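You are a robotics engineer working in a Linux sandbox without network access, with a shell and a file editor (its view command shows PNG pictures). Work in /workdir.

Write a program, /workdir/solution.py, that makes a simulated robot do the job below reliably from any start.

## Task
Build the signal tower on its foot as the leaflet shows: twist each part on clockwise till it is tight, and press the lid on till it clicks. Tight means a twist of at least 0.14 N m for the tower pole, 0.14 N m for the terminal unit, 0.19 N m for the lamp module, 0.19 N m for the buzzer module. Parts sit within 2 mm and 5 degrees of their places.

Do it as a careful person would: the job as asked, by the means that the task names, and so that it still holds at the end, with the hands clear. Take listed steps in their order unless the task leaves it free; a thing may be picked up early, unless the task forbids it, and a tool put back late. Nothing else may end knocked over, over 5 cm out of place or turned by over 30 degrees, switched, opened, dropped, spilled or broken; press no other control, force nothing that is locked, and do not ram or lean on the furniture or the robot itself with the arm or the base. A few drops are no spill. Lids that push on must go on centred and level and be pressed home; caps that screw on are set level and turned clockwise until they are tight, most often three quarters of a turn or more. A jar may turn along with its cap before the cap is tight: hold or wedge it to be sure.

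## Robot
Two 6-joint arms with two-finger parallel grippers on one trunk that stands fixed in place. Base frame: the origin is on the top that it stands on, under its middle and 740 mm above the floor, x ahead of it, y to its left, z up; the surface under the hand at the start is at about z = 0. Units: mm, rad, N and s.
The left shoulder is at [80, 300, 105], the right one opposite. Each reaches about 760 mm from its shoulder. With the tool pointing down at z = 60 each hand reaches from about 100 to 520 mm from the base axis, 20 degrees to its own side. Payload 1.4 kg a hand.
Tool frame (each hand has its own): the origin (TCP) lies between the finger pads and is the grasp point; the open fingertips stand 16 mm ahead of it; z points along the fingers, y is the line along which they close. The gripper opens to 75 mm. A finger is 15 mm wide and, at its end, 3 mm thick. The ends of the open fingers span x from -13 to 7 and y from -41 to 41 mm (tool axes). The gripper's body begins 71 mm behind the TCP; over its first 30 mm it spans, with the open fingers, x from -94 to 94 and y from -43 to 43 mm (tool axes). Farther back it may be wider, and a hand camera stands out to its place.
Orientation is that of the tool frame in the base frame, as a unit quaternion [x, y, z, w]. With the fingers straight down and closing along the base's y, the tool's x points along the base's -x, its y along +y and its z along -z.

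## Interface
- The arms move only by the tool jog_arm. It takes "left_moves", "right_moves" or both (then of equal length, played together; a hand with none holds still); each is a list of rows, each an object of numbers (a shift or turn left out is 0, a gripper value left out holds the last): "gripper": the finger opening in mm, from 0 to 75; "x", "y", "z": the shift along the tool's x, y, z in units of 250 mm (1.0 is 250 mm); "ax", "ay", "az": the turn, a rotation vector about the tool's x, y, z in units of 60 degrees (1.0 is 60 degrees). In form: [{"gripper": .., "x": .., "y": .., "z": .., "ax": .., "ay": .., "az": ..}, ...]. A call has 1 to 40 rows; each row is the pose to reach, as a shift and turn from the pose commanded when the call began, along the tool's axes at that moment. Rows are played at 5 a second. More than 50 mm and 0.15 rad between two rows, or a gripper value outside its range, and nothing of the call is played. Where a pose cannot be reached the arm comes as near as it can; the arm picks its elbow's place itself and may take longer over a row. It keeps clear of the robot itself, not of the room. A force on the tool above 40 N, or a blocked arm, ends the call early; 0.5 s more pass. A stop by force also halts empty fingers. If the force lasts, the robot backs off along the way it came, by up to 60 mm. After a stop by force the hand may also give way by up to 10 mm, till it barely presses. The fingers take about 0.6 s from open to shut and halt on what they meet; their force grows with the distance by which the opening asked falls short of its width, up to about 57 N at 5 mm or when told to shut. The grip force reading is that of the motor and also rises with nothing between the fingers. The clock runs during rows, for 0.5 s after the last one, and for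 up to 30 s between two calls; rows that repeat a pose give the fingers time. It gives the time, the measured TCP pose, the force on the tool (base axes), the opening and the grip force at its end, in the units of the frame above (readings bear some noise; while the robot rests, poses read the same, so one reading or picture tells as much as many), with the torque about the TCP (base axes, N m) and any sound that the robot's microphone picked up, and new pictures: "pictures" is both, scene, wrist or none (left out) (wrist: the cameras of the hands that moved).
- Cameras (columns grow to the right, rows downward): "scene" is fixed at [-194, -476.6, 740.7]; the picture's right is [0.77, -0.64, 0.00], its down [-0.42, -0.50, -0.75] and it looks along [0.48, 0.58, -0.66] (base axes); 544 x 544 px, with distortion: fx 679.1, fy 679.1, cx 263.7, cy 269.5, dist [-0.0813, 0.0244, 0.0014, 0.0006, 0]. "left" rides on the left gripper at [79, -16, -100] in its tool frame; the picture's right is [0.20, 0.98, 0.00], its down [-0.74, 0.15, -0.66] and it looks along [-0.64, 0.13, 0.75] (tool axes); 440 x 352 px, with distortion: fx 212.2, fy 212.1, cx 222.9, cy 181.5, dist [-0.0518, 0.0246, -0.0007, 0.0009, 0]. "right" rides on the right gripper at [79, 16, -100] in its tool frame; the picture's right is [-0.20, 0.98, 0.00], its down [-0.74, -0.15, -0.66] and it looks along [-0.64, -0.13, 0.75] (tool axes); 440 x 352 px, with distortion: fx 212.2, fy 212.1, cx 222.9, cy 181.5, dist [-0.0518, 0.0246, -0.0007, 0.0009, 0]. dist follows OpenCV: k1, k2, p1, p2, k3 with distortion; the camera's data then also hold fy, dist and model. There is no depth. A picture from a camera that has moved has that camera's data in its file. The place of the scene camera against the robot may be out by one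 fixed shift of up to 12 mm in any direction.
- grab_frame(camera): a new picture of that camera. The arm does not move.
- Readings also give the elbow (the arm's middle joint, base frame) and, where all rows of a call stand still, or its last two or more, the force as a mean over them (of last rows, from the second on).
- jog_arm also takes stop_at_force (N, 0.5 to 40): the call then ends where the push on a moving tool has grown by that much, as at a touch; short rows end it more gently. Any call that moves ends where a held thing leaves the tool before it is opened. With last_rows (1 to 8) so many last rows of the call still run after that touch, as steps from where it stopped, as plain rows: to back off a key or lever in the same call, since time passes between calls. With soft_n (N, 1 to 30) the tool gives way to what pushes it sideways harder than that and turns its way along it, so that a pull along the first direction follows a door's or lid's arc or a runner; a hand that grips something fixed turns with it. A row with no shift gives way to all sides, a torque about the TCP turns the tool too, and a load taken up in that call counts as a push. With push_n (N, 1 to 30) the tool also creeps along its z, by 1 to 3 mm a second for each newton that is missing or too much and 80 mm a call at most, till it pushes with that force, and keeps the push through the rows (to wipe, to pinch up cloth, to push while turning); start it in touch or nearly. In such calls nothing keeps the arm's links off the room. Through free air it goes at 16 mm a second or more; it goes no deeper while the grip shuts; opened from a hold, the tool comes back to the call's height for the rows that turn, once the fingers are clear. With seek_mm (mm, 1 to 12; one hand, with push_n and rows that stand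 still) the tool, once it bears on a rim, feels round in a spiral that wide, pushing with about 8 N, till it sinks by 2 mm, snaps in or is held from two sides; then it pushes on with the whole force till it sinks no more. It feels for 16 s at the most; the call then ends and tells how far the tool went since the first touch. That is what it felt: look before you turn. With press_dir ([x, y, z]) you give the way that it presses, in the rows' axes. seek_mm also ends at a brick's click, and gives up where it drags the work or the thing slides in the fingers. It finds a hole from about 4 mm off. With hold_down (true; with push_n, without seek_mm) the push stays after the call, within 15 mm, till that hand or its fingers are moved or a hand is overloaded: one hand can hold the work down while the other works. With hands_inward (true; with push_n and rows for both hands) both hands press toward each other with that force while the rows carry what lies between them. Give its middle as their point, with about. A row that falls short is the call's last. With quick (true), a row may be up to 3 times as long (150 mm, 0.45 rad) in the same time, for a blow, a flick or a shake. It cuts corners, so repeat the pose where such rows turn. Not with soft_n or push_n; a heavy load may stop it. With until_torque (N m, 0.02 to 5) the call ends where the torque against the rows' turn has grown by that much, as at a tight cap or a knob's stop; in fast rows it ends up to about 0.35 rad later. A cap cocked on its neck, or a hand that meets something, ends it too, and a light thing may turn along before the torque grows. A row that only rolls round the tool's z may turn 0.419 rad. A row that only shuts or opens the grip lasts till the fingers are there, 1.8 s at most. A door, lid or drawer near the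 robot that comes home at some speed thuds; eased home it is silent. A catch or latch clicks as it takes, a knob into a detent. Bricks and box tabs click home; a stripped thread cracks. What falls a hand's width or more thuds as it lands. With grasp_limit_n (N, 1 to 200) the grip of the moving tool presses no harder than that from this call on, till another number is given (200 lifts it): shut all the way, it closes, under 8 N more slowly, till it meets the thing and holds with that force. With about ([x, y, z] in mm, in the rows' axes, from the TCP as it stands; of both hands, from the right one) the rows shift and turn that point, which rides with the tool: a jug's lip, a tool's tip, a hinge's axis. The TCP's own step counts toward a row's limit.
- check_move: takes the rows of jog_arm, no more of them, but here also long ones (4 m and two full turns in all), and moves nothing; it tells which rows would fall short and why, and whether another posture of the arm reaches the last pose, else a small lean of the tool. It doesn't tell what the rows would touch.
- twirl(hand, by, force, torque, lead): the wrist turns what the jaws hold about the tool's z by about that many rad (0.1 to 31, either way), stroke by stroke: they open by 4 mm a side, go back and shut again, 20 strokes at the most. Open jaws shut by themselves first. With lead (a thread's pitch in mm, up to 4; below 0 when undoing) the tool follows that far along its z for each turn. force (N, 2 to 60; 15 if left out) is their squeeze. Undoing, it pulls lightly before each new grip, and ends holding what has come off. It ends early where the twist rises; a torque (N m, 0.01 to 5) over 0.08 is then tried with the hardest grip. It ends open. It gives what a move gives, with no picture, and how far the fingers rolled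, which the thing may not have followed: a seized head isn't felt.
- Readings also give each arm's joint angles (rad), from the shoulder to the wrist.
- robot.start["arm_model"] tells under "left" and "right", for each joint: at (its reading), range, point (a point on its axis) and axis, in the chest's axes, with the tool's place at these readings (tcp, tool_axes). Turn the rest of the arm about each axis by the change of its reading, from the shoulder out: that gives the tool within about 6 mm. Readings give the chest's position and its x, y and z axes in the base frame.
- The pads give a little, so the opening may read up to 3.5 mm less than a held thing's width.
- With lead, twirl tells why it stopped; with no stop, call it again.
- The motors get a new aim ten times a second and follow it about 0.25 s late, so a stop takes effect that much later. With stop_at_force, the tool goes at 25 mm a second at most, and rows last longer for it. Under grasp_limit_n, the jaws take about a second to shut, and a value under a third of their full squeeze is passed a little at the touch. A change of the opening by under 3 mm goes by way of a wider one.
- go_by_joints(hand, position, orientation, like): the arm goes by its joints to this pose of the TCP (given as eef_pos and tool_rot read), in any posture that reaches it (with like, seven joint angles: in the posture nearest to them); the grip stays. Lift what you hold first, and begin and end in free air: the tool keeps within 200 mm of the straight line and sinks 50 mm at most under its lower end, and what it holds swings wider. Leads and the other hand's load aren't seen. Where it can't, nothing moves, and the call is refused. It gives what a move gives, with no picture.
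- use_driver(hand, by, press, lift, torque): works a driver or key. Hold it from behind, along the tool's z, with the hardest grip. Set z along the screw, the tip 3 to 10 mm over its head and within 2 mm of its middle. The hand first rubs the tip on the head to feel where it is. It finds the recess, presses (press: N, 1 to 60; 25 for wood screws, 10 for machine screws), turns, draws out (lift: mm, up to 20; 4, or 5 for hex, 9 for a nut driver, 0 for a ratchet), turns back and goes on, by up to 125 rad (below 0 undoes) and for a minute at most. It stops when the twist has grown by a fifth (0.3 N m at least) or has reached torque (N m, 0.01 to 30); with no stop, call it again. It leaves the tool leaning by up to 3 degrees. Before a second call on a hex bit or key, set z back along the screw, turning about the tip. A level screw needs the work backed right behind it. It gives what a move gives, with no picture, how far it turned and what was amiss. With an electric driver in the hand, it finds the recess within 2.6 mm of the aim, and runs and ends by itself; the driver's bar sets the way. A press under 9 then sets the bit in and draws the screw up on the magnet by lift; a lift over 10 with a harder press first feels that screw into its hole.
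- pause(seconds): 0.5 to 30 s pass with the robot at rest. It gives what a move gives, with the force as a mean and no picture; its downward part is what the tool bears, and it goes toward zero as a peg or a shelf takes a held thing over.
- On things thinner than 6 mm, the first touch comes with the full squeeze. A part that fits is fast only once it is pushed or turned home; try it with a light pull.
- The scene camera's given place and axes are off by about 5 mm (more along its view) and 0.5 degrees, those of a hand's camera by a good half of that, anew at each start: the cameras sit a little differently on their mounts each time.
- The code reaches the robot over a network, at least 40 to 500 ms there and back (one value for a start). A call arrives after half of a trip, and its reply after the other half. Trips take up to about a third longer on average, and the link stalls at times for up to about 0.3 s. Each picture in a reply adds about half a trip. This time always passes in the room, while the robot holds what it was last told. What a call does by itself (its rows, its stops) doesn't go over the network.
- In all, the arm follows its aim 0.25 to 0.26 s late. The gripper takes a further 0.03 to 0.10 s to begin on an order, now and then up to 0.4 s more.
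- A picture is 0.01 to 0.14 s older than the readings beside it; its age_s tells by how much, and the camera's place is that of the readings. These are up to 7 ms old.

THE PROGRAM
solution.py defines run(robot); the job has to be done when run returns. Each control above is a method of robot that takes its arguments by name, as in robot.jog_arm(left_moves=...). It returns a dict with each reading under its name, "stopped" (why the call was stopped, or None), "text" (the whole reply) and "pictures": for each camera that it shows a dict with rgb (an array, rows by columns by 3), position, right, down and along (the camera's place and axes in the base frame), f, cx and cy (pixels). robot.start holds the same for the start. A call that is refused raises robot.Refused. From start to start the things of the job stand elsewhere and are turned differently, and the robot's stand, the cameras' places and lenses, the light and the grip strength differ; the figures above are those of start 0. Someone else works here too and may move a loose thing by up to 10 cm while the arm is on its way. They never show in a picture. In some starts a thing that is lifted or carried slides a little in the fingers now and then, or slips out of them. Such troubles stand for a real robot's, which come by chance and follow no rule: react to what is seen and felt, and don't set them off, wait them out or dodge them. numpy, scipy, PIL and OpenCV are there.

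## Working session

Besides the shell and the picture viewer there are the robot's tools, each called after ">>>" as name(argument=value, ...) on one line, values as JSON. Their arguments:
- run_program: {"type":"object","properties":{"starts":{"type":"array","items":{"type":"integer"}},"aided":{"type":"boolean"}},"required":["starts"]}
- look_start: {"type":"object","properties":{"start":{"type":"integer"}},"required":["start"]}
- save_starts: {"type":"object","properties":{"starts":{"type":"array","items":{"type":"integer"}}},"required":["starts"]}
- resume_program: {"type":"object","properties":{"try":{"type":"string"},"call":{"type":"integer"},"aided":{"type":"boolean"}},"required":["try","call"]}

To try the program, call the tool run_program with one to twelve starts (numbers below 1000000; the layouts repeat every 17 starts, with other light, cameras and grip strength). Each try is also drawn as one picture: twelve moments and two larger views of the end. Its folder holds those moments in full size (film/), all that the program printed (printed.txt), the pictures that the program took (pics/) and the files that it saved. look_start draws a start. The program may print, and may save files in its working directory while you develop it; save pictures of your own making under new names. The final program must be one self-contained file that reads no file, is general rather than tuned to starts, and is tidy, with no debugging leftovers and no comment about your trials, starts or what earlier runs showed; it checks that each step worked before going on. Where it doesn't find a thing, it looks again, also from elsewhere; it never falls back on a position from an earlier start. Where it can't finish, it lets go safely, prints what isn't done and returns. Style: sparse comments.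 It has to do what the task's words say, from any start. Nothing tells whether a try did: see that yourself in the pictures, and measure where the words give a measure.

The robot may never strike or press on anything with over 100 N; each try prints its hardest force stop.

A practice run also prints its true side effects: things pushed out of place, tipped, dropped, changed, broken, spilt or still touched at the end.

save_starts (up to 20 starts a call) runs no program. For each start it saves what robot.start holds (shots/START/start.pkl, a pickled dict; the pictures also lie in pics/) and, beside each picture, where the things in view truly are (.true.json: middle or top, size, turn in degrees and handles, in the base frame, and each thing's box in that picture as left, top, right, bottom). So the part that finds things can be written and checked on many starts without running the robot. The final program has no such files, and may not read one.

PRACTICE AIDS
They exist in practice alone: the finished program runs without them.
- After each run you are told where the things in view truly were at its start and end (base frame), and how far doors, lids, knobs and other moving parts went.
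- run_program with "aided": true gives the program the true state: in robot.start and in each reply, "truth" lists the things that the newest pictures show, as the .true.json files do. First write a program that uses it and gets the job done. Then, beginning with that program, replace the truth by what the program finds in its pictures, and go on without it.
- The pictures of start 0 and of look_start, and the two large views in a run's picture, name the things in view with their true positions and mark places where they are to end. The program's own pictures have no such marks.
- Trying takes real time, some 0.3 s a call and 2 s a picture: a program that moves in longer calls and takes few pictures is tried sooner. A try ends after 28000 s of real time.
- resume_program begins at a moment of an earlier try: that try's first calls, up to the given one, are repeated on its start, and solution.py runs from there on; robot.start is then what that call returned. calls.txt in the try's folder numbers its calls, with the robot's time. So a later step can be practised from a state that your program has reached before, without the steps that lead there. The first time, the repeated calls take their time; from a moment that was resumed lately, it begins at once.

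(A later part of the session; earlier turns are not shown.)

```bash
cd /workdir; cat > dev/kin.py <<'EOF'
import numpy as np
from scipy.spatial.transform import Rotation as Rot
def rv(v): return Rot.from_rotvec(v).as_matrix()
class Kin:
    def __init__(s, m, chest):
        idx=[0,1,3,4,5,6]
        s.q0=np.array(m['at'])[idx]; s.lim=np.array(m['range'])[idx]
        s.P=np.array(m['point'])[idx]+chest; A=np.array(m['axis'])[idx]; s.A=A/np.linalg.norm(A,axis=1)[:,None]
        s.p=np.array(m['tcp'])+chest; s.R=Rot.from_matrix(np.array(m['tool_axes']).T).as_matrix()
    def fk(s,q):
        R=np.eye(3); t=np.zeros(3); Ps=[];As=[]
        for i in range(6):
            P=R@s.P[i]+t; A=R@s.A[i]; Ps.append(P);As.append(A)
            r=rv(A*(q[i]-s.q0[i])); R=r@R; t=r@(t-P)+P
        return R@s.p+t,R@s.R,np.array(Ps),np.array(As)
    def ik(s,p,R,q=None):
        q=s.q0.copy() if q is None else q.copy()
        for it in range(60):
            pp,RR,Ps,As=s.fk(q)
            e=np.r_[p-pp,200*Rot.from_matrix(R@RR.T).as_rotvec()]
            if np.linalg.norm(e)<0.05: break
            J=np.vstack([np.cross(As,pp-Ps).T,200*As.T])
            d=np.linalg.solve(J.T@J+25*np.eye(6),J.T@e)
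            q=np.clip(q+d*min(1,0.4/np.abs(d).max()),s.lim[:,0],s.lim[:,1])
        return q,np.linalg.norm(e)
def tool(yaw,tilt):
    return rv([0,0,yaw])@rv([0,-tilt,0])@np.diag([-1.,1,-1])
EOF
cat > dev/t1.py <<'EOF'
import sys; sys.path.insert(0,'dev')
import pickle,numpy as np
from kin import *
d=pickle.load(open('shots/0/start.pkl','rb'))
K=Kin(d['arm_model']['left'],np.array(d['chest position']))
for r in (280,330,380,430):
  for z in (40,100,140,180,220,260,290):
    s=f'r{r} z{z}: '
    for tilt in (0,15,25,35,45,60,90):
        ok=[]
        for sg in (1,-1):
            q=None
            for y in range(0,130,10):
                q,e=K.ik(np.array([60+r,300,z]),tool(np.radians(y*sg),np.radians(tilt)),q)
                if e>1: break
                ok.append(y*sg)
        s+=f' t{tilt}:'+(f'{min(ok):4d}..{max(ok):<4d}' if ok else '    --    ')
    print(s)
EOF
python3 dev/t1.py
cat > solution.py <<'EOF'
import os, pickle, numpy as np
def run(robot):
    print(os.getcwd(), os.path.exists('/workdir/dev/kin.py'), os.cpu_count())
    print(robot.start.get('truth'))
    r=robot.jog_arm(left_moves=[{'z':-0.2}],pictures='wrist')
    print(r['text']); print({k:v for k,v in r.items() if k not in('pictures','text')})
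    print(robot.check_move(left_moves=[{'z':-0.5}]))
    r=robot.go_by_joints(hand='left',position=[300,200,200],orientation=[0,0.966,0,0.259])
    print(r['text'])
    r=robot.grab_frame(camera='left')
    print({k:v for k,v in r.items() if k not in('pictures',)})
    r=robot.grab_frame(camera='scene')
EOF
```

```text
r280 z40:  t0:-120..120  t15:-110..110  t25:-110..110  t35:-100..100  t45: -90..90   t60: -80..80   t90:    --    
r280 z100:  t0:-120..120  t15:-110..110  t25:-110..110  t35:-100..100  t45: -90..90   t60: -80..80   t90:    --    
r280 z140:  t0:-120..120  t15:-110..110  t25:-100..100  t35: -90..90   t45: -80..80   t60: -70..70   t90:    --    
r280 z180:  t0:    --     t15: -80..80   t25: -80..80   t35: -70..70   t45: -70..70   t60: -70..70   t90: -50..50  
r280 z220:  t0:    --     t15: -40..40   t25: -60..60   t35: -60..60   t45: -60..60   t60: -60..60   t90: -50..50  
r280 z260:  t0:    --     t15:    --     t25: -30..30   t35: -50..50   t45: -50..50   t60: -50..50   t90: -50..50  
r280 z290:  t0:    --     t15:    --     t25:    --     t35: -30..30   t45: -50..50   t60: -50..50   t90: -50..50  
r330 z40:  t0:-120..120  t15:-110..110  t25:-110..110  t35:-100..100  t45: -90..90   t60: -80..80   t90:    --    
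r330 z100:  t0:-120..120  t15:-110..110  t25:-110..110  t35:-100..100  t45: -90..90   t60: -80..80   t90:    --    
r330 z140:  t0:-120..120  t15:-110..110  t25: -90..90   t35: -90..90   t45: -80..80   t60: -70..70   t90: -50..50  
r330 z180:  t0:    --     t15: -70..70   t25: -80..80   t35: -70..70   t45: -70..70   t60: -70..70   t90: -50..50  
r330 z220:  t0:    --     t15: -30..30   t25: -60..60   t35: -60..60   t45: -60..60   t60: -60..60   t90: -50..50  
r330 z260:  t0:    --     t15:    --     t25: -30..30   t35: -50..50   t45: -60..60   t60: -60..60   t90: -50..50  
r330 z290:  t0:    --     t15:    --     t25:    --     t35: -40..40   t45: -50..50   t60: -50..50   t90: -50..50  
r380 z40:  t0:-120..120  t15:-110..110  t25:-110..110  t35:-100..100  t45: -90..90   t60: -80..80   t90:    --    
r380 z100:  t0:-120..120  t15:-110..110  t25:-100..100  t35: -90..90   t45: -90..90   t60: -80..80   t90: -60..60  
r380 z140:  t0:    --     t15: -90..90   t25: -90..90   t35: -80..80   t45: -80..80   t60: -70..70   t90: -60..60  
r380 z180:  t0:    --     t15: -60..60   t25: -70..70   t35: -70..70   t45: -70..70   t60: -70..70   t90: -60..60  
r380 z220:  t0:    --     t15:    --     t25: -50..50   t35: -60..60   t45: -60..60   t60: -60..70   t90: -60..60  
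r380 z260:  t0:    --     t15:    --     t25: -10..10   t35: -40..40   t45: -50..50   t60: -60..60   t90: -60..60  
r380 z290:  t0:    --     t15:    --     t25:    --     t35: -30..30   t45: -50..50   t60: -60..60   t90: -60..60  
r430 z40:  t0:-120..120  t15:-110..110  t25:-110..110  t35:-100..100  t45: -90..90   t60: -80..80   t90:    --    
r430 z100:  t0:    --     t15:-100..100  t25: -90..90   t35: -80..90   t45: -80..80   t60: -80..80   t90: -60..60  
r430 z140:  t0:    --     t15: -70..70   t25: -70..70   t35: -80..80   t45: -70..70   t60: -70..70   t90: -60..60  
r430 z180:  t0:    --     t15: -10..10   t25: -60..60   t35: -60..60   t45: -70..70   t60: -70..70   t90: -60..60  
r430 z220:  t0:    --     t15:    --     t25: -30..30   t35: -50..50   t45: -60..60   t60: -60..60   t90: -60..60  
r430 z260:  t0:    --     t15:    --     t25:    --     t35: -30..30   t45: -50..50   t60: -60..60   t90: -60..60  
r430 z290:  t0:    --     t15:    --     t25:    --     t35: -10..10   t45: -40..40   t60: -60..60   t90: -60..60  
```

>>> run_program(starts=[0], aided=true)

```text
start 0: the program ran to its end; ended at 2 s after 5 calls; force stops 0; side effects: none; picture: runs/002_start0/film.png
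truly, at the start (base frame, mm): tower pole middle [246.0, 40.0, 30.0], turned 21.0 degrees; terminal unit middle [174.0, 167.0, 21.0], turned 10.0 degrees; lamp module middle [388.0, -105.0, 21.0], turned -7.0 degrees; lamp module middle [374.0, 284.0, 21.0], turned -103.0 degrees; lamp module middle [191.0, -132.0, 21.0], turned 40.0 degrees; buzzer module middle [374.0, 54.0, 21.0], turned -136.0 degrees; tower lid middle [173.0, 64.0, 8.0], turned 167.0 degrees; small maze ring middle [456.0, -311.0, 9.0], turned -30.0 degrees; brass nut middle [445.0, -450.0, 8.0], turned -90.0 degrees; clear cover middle [295.0, -430.0, 22.0], turned -70.0 degrees; cover rest middle [295.0, -430.0, 6.0], turned -90.0 degrees; leaflet middle [569.0, 120.0, 133.0], turned -90.0 degrees; ring binder middle [530.0, 620.0, 159.0], turned -90.0 degrees; leaflet middle [591.0, -680.0, 133.0], turned -90.0 degrees
truly, at the end (base frame, mm): tower pole middle [246.0, 40.0, 30.0], turned 21.0 degrees; terminal unit middle [174.0, 167.0, 21.0], turned 10.0 degrees; lamp module middle [388.0, -105.0, 21.0], turned -7.0 degrees; lamp module middle [374.0, 284.0, 21.0], turned -103.0 degrees; lamp module middle [191.0, -132.0, 21.0], turned 40.0 degrees; buzzer module middle [374.0, 54.0, 21.0], turned -136.0 degrees; tower lid middle [173.0, 64.0, 8.0], turned 167.0 degrees; small maze ring middle [456.0, -311.0, 9.0], turned -30.0 degrees; brass nut middle [445.0, -450.0, 8.0], turned -90.0 degrees; clear cover middle [295.0, -430.0, 22.0], turned -70.0 degrees; cover rest middle [295.0, -430.0, 6.0], turned -90.0 degrees; leaflet middle [569.0, 120.0, 133.0], turned -90.0 degrees; leaflet middle [591.0, -680.0, 133.0], turned -90.0 degrees
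02.5, 201.1]
left_tool_rot: [0.02, 0.972, -0.001, 0.236]
left_force: [0.9, 0.3, 2.2]
left_torque: [0.01, 0.1, -0.08]
left_finger_gap: 75.0
left_grip_force: 0.1
left_joint angles: [0.466, -0.288, 0.0, 1.785, 1.208, 1.768, 0.38]
left_elbow: [11.1, 324.9, 358.1]
right_eef_pos: [396.9, -293.7, 125.3]
right_tool_rot: [0.003, 1.0, 0.006, -0.006]
right_force: [0.1, 0.2, 0.9]
right_torque: [-0.01, -0.01, 0.02]
right_finger_gap: 75.0
right_grip_force: 0.2
right_joint angles: [0.01, 0.44, 0.0, 1.286, 1.426, 1.559, 0.016]
right_elbow: [191.9, -299.0, 344.0]
chest position: [-0.0, -0.1, 105.0]
chest axes: [[1.0, 0.0, 0.0], [0.0, 1.0, 0.0], [0.0, 0.0, 1.0]]
{'stopped': None, 'text': 'taken', 'taken': '', 'truth': [{'name': 'tower pole', 'centre': [246.0, 40.0, 30.0], 'size': [25.0, 25.0, 59.0], 'yaw': 21.0, 'tilt': 0, 'foot_top_z': [0.0, 59.0]}, {'name': 'terminal unit', 'centre': [174.0, 167.0, 21.0], 'size': [50.0, 50.0, 42.0], 'yaw': 10.0, 'tilt': 0, 'foot_top_z': [0.0, 42.0]}, {'name': 'lamp module', 'centre': [388.0, -105.0, 21.0], 'size': [50.0, 50.0, 42.0], 'yaw': -7.0, 'tilt': 0, 'foot_top_z': [0.0, 42.0]}, {'name': 'lamp module', 'centre': [374.0, 284.0, 21.0], 'size': [50.0, 50.0, 42.0], 'yaw': -103.0, 'tilt': 0, 'foot_top_z': [0.0, 42.0]}, {'name': 'lamp module', 'centre': [191.0, -132.0, 21.0], 'size': [50.0, 50.0, 42.0], 'yaw': 40.0, 'tilt': 0, 'foot_top_z': [0.0, 42.0]}, {'name': 'buzzer module', 'centre': [374.0, 54.0, 21.0], 'size': [50.0, 50.0, 42.0], 'yaw': -136.0, 'tilt': 0, 'foot_top_z': [0.0, 42.0]}, {'name': 'tower lid', 'centre': [173.0, 64.0, 8.0], 'size': [50.0, 50.0, 16.0], 'yaw': 167.0, 'tilt': 0, 'foot_top_z': [0.0, 17.0]}, {'name': 'small maze ring', 'centre': [456.0, -311.0, 9.0], 'size': [76.0, 74.0, 18.0], 'yaw': -30.0, 'tilt': 0, 'foot_top_z': [0.0, 19.0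]}, {'name': 'brass nut', 'centre': [445.0, -450.0, 8.0], 'size': [20.0, 20.0, 15.0], 'yaw': -90.0, 'tilt': 0, 'foot_top_z': [0.0, 15.0]}, {'name': 'clear cover', 'centre': [295.0, -430.0, 22.0], 'size': [203.0, 203.0, 19.0], 'yaw': -70.0, 'tilt': 0, 'foot_top_z': [12.0, 31.0]}, {'name': 'cover rest', 'centre': [295.0, -430.0, 6.0], 'size': [120.0, 120.0, 12.0], 'yaw': -90.0, 'tilt': 0, 'foot_top_z': [0.0, 12.0]}, {'name': 'leaflet', 'centre': [569.0, 120.0, 133.0], 'size': [420.0, 193.0, 265.0], 'yaw': -90.0, 'tilt': 0, 'foot_top_z': [0.0, 265.0]}, {'name': 'leaflet', 'centre': [591.0, -680.0, 133.0], 'size': [420.0, 193.0, 265.0], 'yaw': -90.0, 'tilt': 0, 'foot_top_z': [0.0, 265.0]}]}
```

```bash
cd /workdir; ls -R runs | head -40; cat runs/002_start0/calls.txt; cut -c1-400 runs/002_start0/printed.txt | grep -v '^right\|^chest' | head -40
```

```text
runs:
002_start0

runs/002_start0:
calls.txt
film
film.png
pics
printed.txt
solution.py

runs/002_start0/film:
00_0s.png
01_0s.png
02_0s.png
03_2s.png
04_2s.png
05_2s.png
06_2s.png
07_2s.png
08_2s.png
09_2s.png
10_2s.png
11_2s.png

runs/002_start0/pics:
000_left.json
000_left.png
000_right.json
000_right.png
000_scene.json
000_scene.png
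001_left.json
001_left.png
004_left.json
004_left.png
005_scene.json
005_scene.png
1 0.8 s jog_arm
2 0.9 s check_move
3 2.1 s go_by_joints
4 2.2 s grab_frame
5 2.4 s grab_frame
/workdir/runs/002_start0 True 2
[{'name': 'tower pole', 'centre': [246.0, 40.0, 30.0], 'size': [25.0, 25.0, 59.0], 'yaw': 21.0, 'tilt': 0, 'foot_top_z': [0.0, 59.0]}, {'name': 'terminal unit', 'centre': [174.0, 167.0, 21.0], 'size': [50.0, 50.0, 42.0], 'yaw': 10.0, 'tilt': 0, 'foot_top_z': [0.0, 42.0]}, {'name': 'lamp module', 'centre': [388.0, -105.0, 21.0], 'size': [50.0, 50.0, 42.0], 'yaw': -7.0, 'tilt': 0, 'foot_top_z': [0.0
time_s: 0.8
left_eef_pos: [405.4, 293.9, 154.0]
left_tool_rot: [-0.001, 1.0, -0.007, 0.024]
left_force: [-4.0, 0.2, -1.4]
left_torque: [-0.04, -0.02, 0.01]
left_finger_gap: 75.0
left_grip_force: 0.0
left_joint angles: [0.01, 0.433, 0.0, 1.173, 1.487, 1.559, 0.014]
left_elbow: [190.9, 299.1, 344.9]
left hand out of reach, approached as far as the arm can: row 1 (row 1: joint 4 at its end (1 is at the shoulder); short by 11.0 mm and 0.0 rad)
left joints allow a turn about the tool's z of: [2.094, -2.094]
{'stopped': None, 'time_s': 0.8, 'left_eef_pos': [405.4, 293.9, 154.0], 'left_tool_rot': [-0.001, 1.0, -0.007, 0.024], 'left_force': [-4.0, 0.2, -1.4], 'left_torque': [-0.04, -0.02, 0.01], 'left_finger_gap': 75.0, 'left_grip_force': 0.0, 'left_joint angles': [0.01, 0.433, 0.0, 1.173, 1.487, 1.559, 0.014], 'left_elbow': [190.9, 299.1, 344.9], 'left hand out of reach, approached as far as the arm ca
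{'stopped': None, 'text': 'left hand would fall short: row 1 (row 1: joint 4 at its end (1 is at the shoulder); short by 124.0 mm and 0.0 rad; no clear posture reaches the last pose from here; it does with the tool turned by [0.0, -0.524, 0.0] rad about the base axes)', 'left hand would fall short': 'row 1 (row 1: joint 4 at its end (1 is at the shoulder); short by 124.0 mm and 0.0 rad; no clear p
time_s: 2.1
left_eef_pos: [290.5, 202.5, 201.1]
left_tool_rot: [0.02, 0.972, -0.001, 0.236]
left_force: [0.9, 0.3, 2.2]
left_torque: [0.01, 0.1, -0.08]
left_finger_gap: 75.0
left_grip_force: 0.1
left_joint angles: [0.466, -0.288, 0.0, 1.785, 1.208, 1.768, 0.38]
left_elbow: [11.1, 324.9, 358.1]
{'stopped': None, 'text': 'taken', 'taken': '', 'truth': [{'name': 'tower pole', 'centre': [246.0, 40.0, 30.0], 'size': [25.0, 25.0, 59.0], 'yaw': 21.0, 'tilt': 0, 'foot_top_z': [0.0, 59.0]}, {'name': 'terminal unit', 'centre': [174.0, 167.0, 21.0], 'size': [50.0, 50.0, 42.0], 'yaw': 10.0, 'tilt': 0, 'foot_top_z': [0.0, 42.0]}, {'name': 'lamp module', 'centre': [388.0, -105.0, 21.0], 'size': [50.0
```

View /workdir/runs/002_start0/film.png

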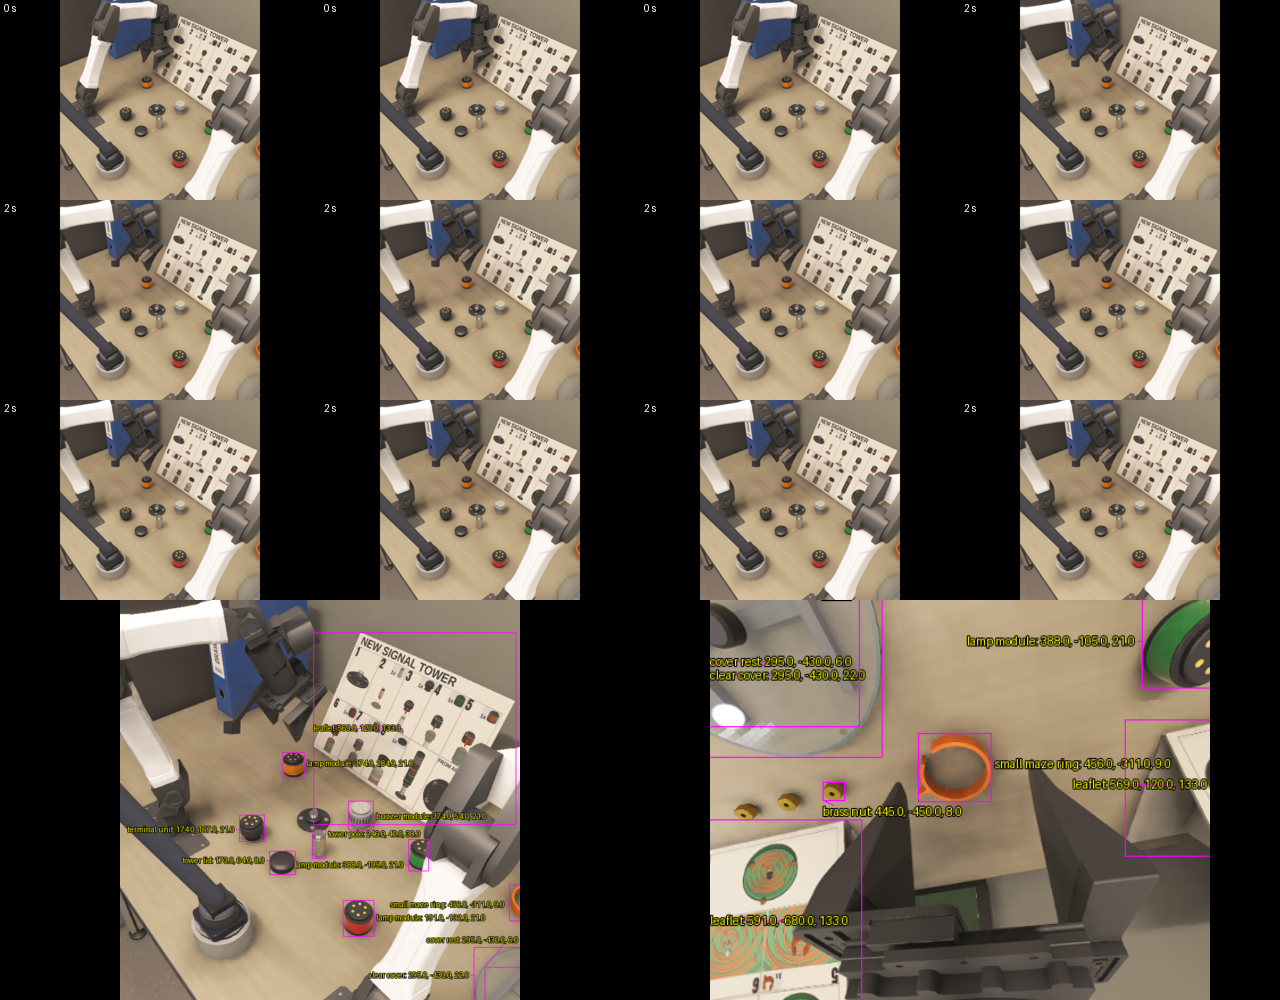

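```bash
cd /workdir; cat > dev/rec.py <<'EOF'
import pickle
class Rec:
    """records every call"""
    def __init__(s,robot,name='log.pkl'):
        s._r=robot; s.start=robot.start; s.Refused=robot.Refused; s._f=open(name,'wb'); s._n=0
        pickle.dump(('start',{},dict(robot.start)),s._f); s._f.flush()
    def __getattr__(s,n):
        f=getattr(s._r,n)
        def g(**k):
            s._n+=1
            try: r=f(**k)
            except s.Refused as e:
                pickle.dump((n,k,{'refused':str(e)}),s._f); s._f.flush(); raise
            pickle.dump((n,k,dict(r)),s._f); s._f.flush(); return r
        return g
def load(d):
    out=[]
    with open(d+'/log.pkl','rb') as f:
        while True:
            try: out.append(pickle.load(f))
            except EOFError: return out
EOF
cat > solution.py <<'EOF'
import sys; sys.path.insert(0,'/workdir/dev')
import numpy as np
from kin import *
from rec import Rec
def run(robot):
    robot=Rec(robot); rng=np.random.default_rng(1)
    leaf=[t for t in robot.start['truth'] if t['name']=='leaflet'][0]['centre']
    for h,sg in (('left',1),('right',-1)):
        K=Kin(robot.start['arm_model'][h],np.array(robot.start['chest position']))
        q=K.q0.copy(); p,R,_,_=K.fk(q); cmd=[p,R]
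        def goq(q1,pic='wrist'):
            nonlocal q
            n=max(2,int(np.abs(q1-q).max()/0.05)+1)
            p0,R0,_,_=K.fk(q); rows=[]
            for i in range(1,n+1):
                p,R,_,_=K.fk(q+(q1-q)*i/n)
                d=R0.T@(p-p0)/250; w=Rot.from_matrix(R0.T@R).as_rotvec()/np.radians(60)
                rows.append(dict(zip(('x','y','z','ax','ay','az'),map(float,np.r_[d,w]))))
            q=q1
            return robot.jog_arm(**{h+'_moves':rows+[rows[-1]]},pictures=pic)
        p0=np.array([300,sg*290,170]);R0=tool(0,0.4)
        robot.go_by_joints(hand=h,position=list(map(float,p0)),orientation=list(map(float,Rot.from_matrix(R0).as_quat())))
        q,_=K.ik(p0,R0); qh=q.copy()
        n=0
        while n<30:
            p=np.array([rng.uniform(180,380),sg*rng.uniform(-60,230),rng.uniform(95,270)])
            az=np.arctan2(p[1]-sg*300,p[0]-60)
            R=tool(az+rng.uniform(-.8,.8),rng.uniform(0,.9))
            q1,e=K.ik(p,R)
            if e>0.5 or q1[3]>1.48 or np.abs(q1-q).max()>1.6: continue
            ok=True
            for u in np.linspace(0,1,12):
                pp,RR,_,_=K.fk(q+(q1-q)*u)
                if pp[2]<90 or (pp+RR@[94,0,-71])[2]<90 or pp[0]>leaf[0]-150+0.5*(pp[2]-40): ok=False
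            if not ok: continue
            r=goq(q1); n+=1
            if r['stopped']: print(r['stopped']); return
        goq(qh,'scene')
EOF
```

```text
(no output)
```

>>> run_program(starts=[0,1,6], aided=true)

```text
start 0: the program ran to its end; ended at 245 s after 64 calls; force stops 0; side effects: none; picture: runs/003_start0/film.png
truly, at the start (base frame, mm): tower pole middle [246.0, 40.0, 30.0], turned 21.0 degrees; terminal unit middle [174.0, 167.0, 21.0], turned 10.0 degrees; lamp module middle [388.0, -105.0, 21.0], turned -7.0 degrees; lamp module middle [374.0, 284.0, 21.0], turned -103.0 degrees; lamp module middle [191.0, -132.0, 21.0], turned 40.0 degrees; buzzer module middle [374.0, 54.0, 21.0], turned -136.0 degrees; tower lid middle [173.0, 64.0, 8.0], turned 167.0 degrees; small maze ring middle [456.0, -311.0, 9.0], turned -30.0 degrees; brass nut middle [445.0, -450.0, 8.0], turned -90.0 degrees; clear cover middle [295.0, -430.0, 22.0], turned -70.0 degrees; cover rest middle [295.0, -430.0, 6.0], turned -90.0 degrees; leaflet middle [569.0, 120.0, 133.0], turned -90.0 degrees; ring binder middle [530.0, 620.0, 159.0], turned -90.0 degrees; leaflet middle [591.0, -680.0, 133.0], turned -90.0 degrees
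truly, at the end (base frame, mm): tower pole middle [246.0, 40.0, 30.0], turned 21.0 degrees; terminal unit middle [174.0, 167.0, 21.0], turned 10.0 degrees; lamp module middle [388.0, -105.0, 21.0], turned -7.0 degrees; lamp module middle [374.0, 284.0, 21.0], turned -103.0 degrees; lamp module middle [191.0, -132.0, 21.0], turned 40.0 degrees; buzzer module middle [374.0, 54.0, 21.0], turned -136.0 degrees; tower lid middle [173.0, 64.0, 8.0], turned 167.0 degrees; clear cover middle [295.0, -430.0, 22.0], turned -70.0 degrees; cover rest middle [295.0, -430.0, 6.0], turned -90.0 degrees; small maze ring middle [456.0, -311.0, 9.0], turned -30.0 degrees; brass nut middle [445.0, -450.0, 8.0], turned -90.0 degrees; leaflet middle [569.0, 120.0, 133.0], turned -90.0 degrees; ring binder middle [530.0, 620.0, 159.0], turned -90.0 degrees

start 1: the program ran to its end; ended at 250 s after 64 calls; force stops 0; side effects: none; picture: runs/003_start1/film.png
truly, at the start (base frame, mm): tower pole middle [295.0, 113.0, 30.0], turned 90.0 degrees; terminal unit middle [399.0, 113.0, 21.0], turned -137.0 degrees; lamp module middle [381.0, -103.0, 21.0], turned 7.0 degrees; lamp module middle [307.0, 273.0, 21.0], turned -107.0 degrees; lamp module middle [176.0, -68.0, 21.0], turned 80.0 degrees; tower lid middle [278.0, -200.0, 8.0], turned 53.0 degrees; ring binder middle [530.0, 420.0, 159.0], turned -90.0 degrees; leaflet middle [569.0, -128.0, 133.0], turned -86.0 degrees; small maze ring middle [456.0, -511.0, 9.0], turned -30.0 degrees; clear cover middle [295.0, -630.0, 22.0], turned -70.0 degrees
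truly, at the end (base frame, mm): tower pole middle [295.0, 113.0, 30.0], turned 90.0 degrees; terminal unit middle [399.0, 113.0, 21.0], turned -137.0 degrees; lamp module middle [381.0, -103.0, 21.0], turned 7.0 degrees; lamp module middle [176.0, -68.0, 21.0], turned 80.0 degrees; buzzer module middle [296.0, 17.0, 21.0], turned -41.0 degrees; tower lid middle [278.0, -200.0, 8.0], turned 53.0 degrees; ring binder middle [530.0, 420.0, 159.0], turned -90.0 degrees; leaflet middle [569.0, -128.0, 133.0], turned -86.0 degrees; small maze ring middle [456.0, -511.0, 9.0], turned -30.0 degrees; clear cover middle [295.0, -630.0, 22.0], turned -70.0 degrees; cover rest middle [295.0, -630.0, 6.0], turned -90.0 degrees; brass nut middle [445.0, -650.0, 8.0], turned -90.0 degrees

start 6: the program ran to its end; ended at 245 s after 64 calls; force stops 0; side effects: none; picture: runs/003_start6/film.png
truly, at the start (base frame, mm): tower pole middle [210.0, 176.0, 30.0], turned 45.0 degrees; terminal unit middle [187.0, -38.0, 21.0], turned -28.0 degrees; lamp module middle [289.0, -190.0, 21.0], turned -85.0 degrees; lamp module middle [355.0, 76.0, 21.0], turned -76.0 degrees; lamp module middle [138.0, -184.0, 21.0], turned 28.0 degrees; buzzer module middle [201.0, 85.0, 21.0], turned 19.0 degrees; tower lid middle [370.0, -215.0, 8.0], turned -98.0 degrees; small maze ring middle [456.0, -411.0, 9.0], turned -30.0 degrees; ring binder middle [530.0, 520.0, 159.0], turned -90.0 degrees; clear cover middle [295.0, -530.0, 22.0], turned -70.0 degrees; cover rest middle [295.0, -530.0, 6.0], turned -90.0 degrees; brass nut middle [445.0, -550.0, 8.0], turned -90.0 degrees; leaflet middle [539.0, -9.0, 133.0], turned -89.0 degrees
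truly, at the end (base frame, mm): terminal unit middle [187.0, -38.0, 21.0], turned -28.0 degrees; lamp module middle [289.0, -190.0, 21.0], turned -85.0 degrees; lamp module middle [138.0, -184.0, 21.0], turned 28.0 degrees; buzzer module middle [201.0, 85.0, 21.0], turned 19.0 degrees; tower lid middle [370.0, -215.0, 8.0], turned -98.0 degrees; small maze ring middle [456.0, -411.0, 9.0], turned -30.0 degrees; clear cover middle [295.0, -530.0, 22.0], turned -70.0 degrees; cover rest middle [295.0, -530.0, 6.0], turned -90.0 degrees; ring binder middle [530.0, 520.0, 159.0], turned -90.0 degrees; brass nut middle [445.0, -550.0, 8.0], turned -90.0 degrees; leaflet middle [539.0, -9.0, 133.0], turned -89.0 degrees
```

```bash
cd /workdir; cat > dev/mont.py <<'EOF'
import cv2,numpy as np,sys,glob
def mont(ims,cols,out,scale=1,labels=None):
    h=max(i.shape[0] for i in ims); w=max(i.shape[1] for i in ims)
    rows=(len(ims)+cols-1)//cols
    M=np.zeros((rows*h,cols*w,3),np.uint8)
    for k,i in enumerate(ims):
        y,x=k//cols*h,k%cols*w
        M[y:y+i.shape[0],x:x+i.shape[1]]=i
        if labels: cv2.putText(M,str(labels[k]),(x+3,y+int(14/scale)),0,0.5/scale,(0,0,255),max(1,int(1/scale)))
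    if scale!=1: M=cv2.resize(M,None,fx=scale,fy=scale,interpolation=cv2.INTER_AREA if scale<1 else cv2.INTER_CUBIC)
    cv2.imwrite(out,M)
if __name__=='__main__':
    fs=sys.argv[3:]
    mont([cv2.imread(f) for f in fs],int(sys.argv[1]),'/workdir/dev/v.png',float(sys.argv[2]),[f.split('/')[-1][:-4] for f in fs])
EOF
python3 dev/mont.py 5 0.7 $(ls runs/003_start0/pics/*left.png | sed -n 2,21p)
python3 - <<'EOF'
import sys; sys.path.insert(0,'dev')
from rec import *
L=load('runs/003_start0')
for n,k,r in L[:8]: print(n,r['time_s'],r['left_eef_pos'],r['left_joint angles'],r['left_force'],r['left_torque'])
EOF
```

```text
start 0.0 [397.9, 293.7, 114.0] [0.01, 0.433, 0.0, 1.339, 1.374, 1.559, 0.014] [0.5, 0.8, -0.5] [-0.04, 0.01, 0.02]
go_by_joints 1.2 [293.6, 290.5, 172.3] [0.038, -0.298, 0.0, 1.89, 1.183, 1.576, 0.033] [0.5, 1.8, 1.1] [-0.07, 0.12, -0.05]
jog_arm 4.8 [281.2, 215.5, 125.5] [0.37, -0.215, 0.0, 2.0, 1.133, 1.745, 0.698] [0.8, 0.8, 1.5] [-0.02, 0.07, -0.03]
jog_arm 8.3 [264.5, 183.3, 164.6] [0.513, 0.009, 0.0, 1.655, 1.447, 1.585, 0.086] [-2.9, 2.2, -2.4] [0.0, -0.05, 0.01]
jog_arm 10.7 [325.0, 102.8, 153.1] [0.637, 0.171, 0.0, 1.511, 1.232, 1.676, 0.431] [-2.1, 3.7, -2.0] [0.04, 0.09, -0.02]
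jog_arm 15.3 [272.6, -18.6, 167.9] [0.991, 0.405, 0.0, 1.148, 1.363, 1.478, -0.44] [-2.7, 5.0, -3.1] [-0.06, -0.07, 0.05]
jog_arm 21.1 [330.8, 21.5, 174.7] [1.005, 0.066, 0.0, 1.696, 0.822, 2.239, 0.754] [1.8, -3.1, 1.8] [0.07, 0.1, -0.05]
jog_arm 27.4 [324.9, 96.8, 141.6] [0.459, -0.243, 0.0, 2.135, 0.543, 1.045, -0.52] [2.9, -1.5, 2.2] [0.07, 0.07, 0.03]
```

View /workdir/dev/v.png

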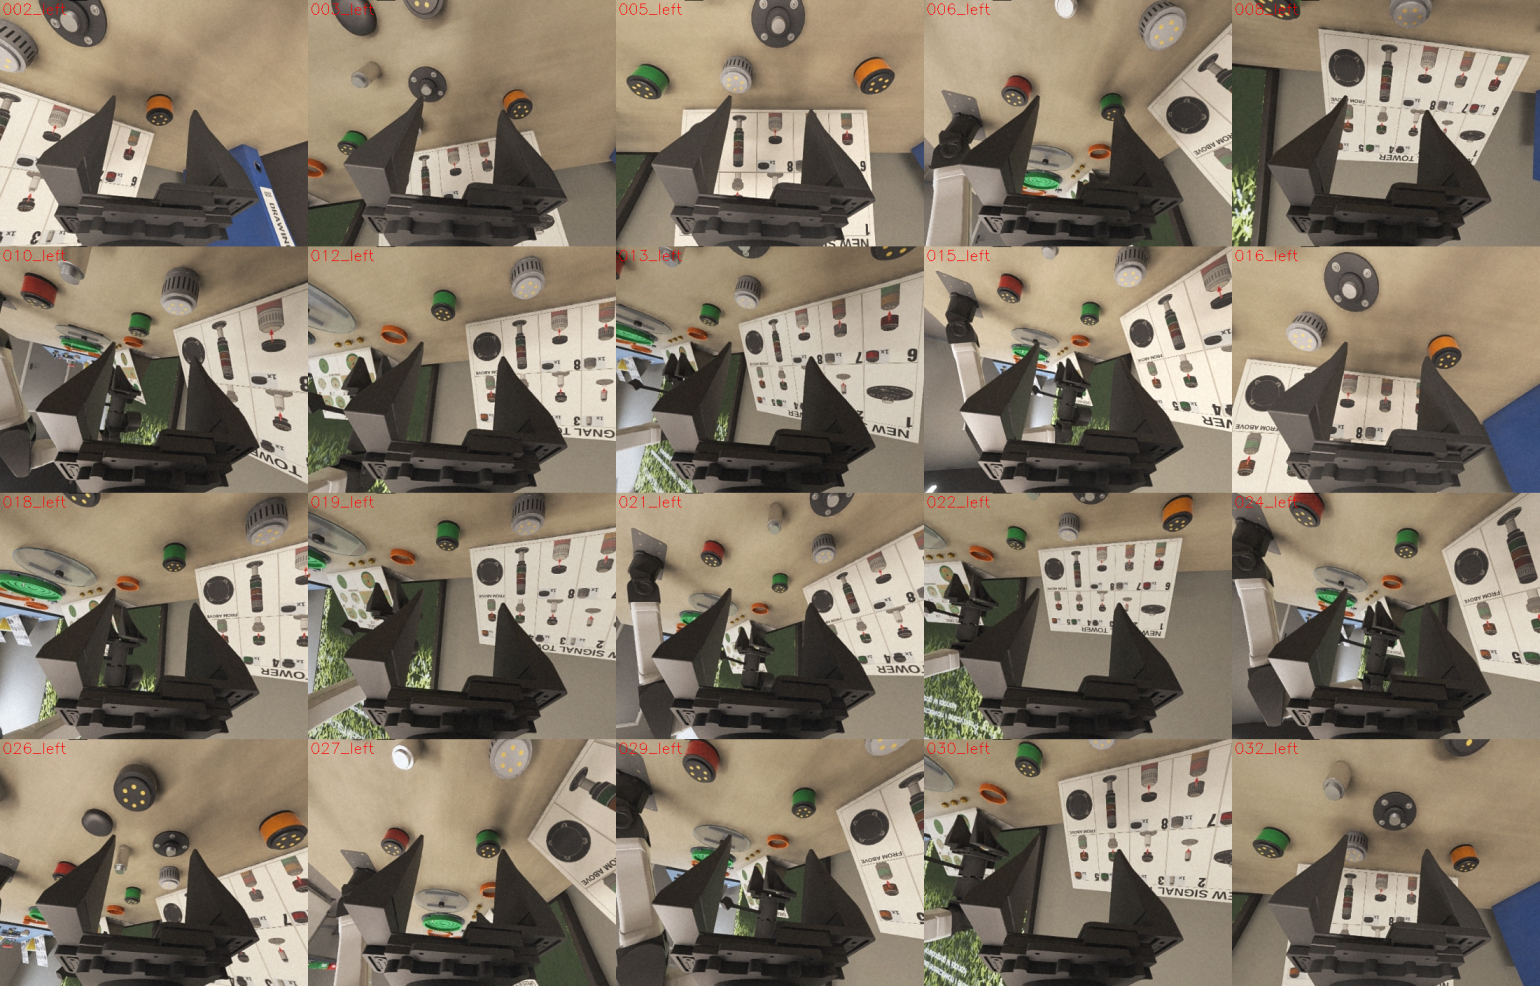

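```bash
cd /workdir; cat > dev/cam.py <<'EOF'
import numpy as np, cv2
def proj(c,P,Rc=None,pc=None):
    Rc=np.array([c['right'],c['down'],c['along']]).T if Rc is None else Rc
    pc=np.array(c['position']) if pc is None else pc
    X=(np.asarray(P,float)-pc)@Rc
    x=X[...,0]/X[...,2]; y=X[...,1]/X[...,2]; r2=x*x+y*y
    k1,k2,p1,p2,k3=c['dist']; d=1+r2*(k1+r2*(k2+r2*k3))
    return np.stack([c['f']*(x*d+2*p1*x*y+p2*(r2+2*x*x))+c['cx'],c['fy']*(y*d+p1*(r2+2*y*y)+2*p2*x*y)+c['cy']],-1),X[...,2]
def lookat(c,P,size,n=300,Rc=None,pc=None):
    """upright virtual view centred on P, size mm wide"""
    pc=np.array(c['position']) if pc is None else pc
    a=np.array(P,float)-pc; a/=np.linalg.norm(a); r=np.cross(a,[0,0,1]); r/=np.linalg.norm(r); d=np.cross(a,r)
    u=(np.arange(n)-n/2+.5)*size/n
    G=np.array(P)+u[None,:,None]*r+u[:,None,None]*d
    uv,_=proj(c,G,Rc,pc)
    return cv2.remap(c['rgb'][:,:,::-1].copy(),uv[...,0].astype('f4'),uv[...,1].astype('f4'),cv2.INTER_CUBIC)
EOF
python3 - <<'EOF'
import sys; sys.path.insert(0,'dev')
from rec import *; from cam import *; from mont import *
out={}
for s,foot in ((0,(304,117)),(1,None),(6,None)):
    L=load(f'runs/003_start{s}')
    T=[(t['name'],t['centre']) for t in L[0][2]['truth'][:7] if t['size'][0]<=50]
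    if foot: T.append(('foot',[*foot,10]))
    for n,k,r in L:
        for h,c in r.get('pictures',{}).items():
            if h=='scene': continue
            for nm,P in T:
                uv,z=proj(c,P)
                if z>0 and 50<uv[0]<390 and 45<uv[1]<135:
                    d=np.array(P)-c['position']; D=np.linalg.norm(d)
                    out.setdefault(nm,[]).append((D,np.degrees(np.arcsin(-d[2]/D)),lookat(c,P,90,220)))
ims=[];lab=[]
for nm,v in out.items():
    v.sort(key=lambda x:x[0]); a=v[:4]+sorted(v[4:14],key=lambda x:x[1])[:3]
    a+=[a[0]]*(7-len(a))
    ims+=[x[2] for x in a]; lab+=[f'{x[0]:.0f}mm {x[1]:.0f}deg' for x in a]
mont(ims,7,'dev/v.png',1,lab)
EOF
```

```text
(no output)
```

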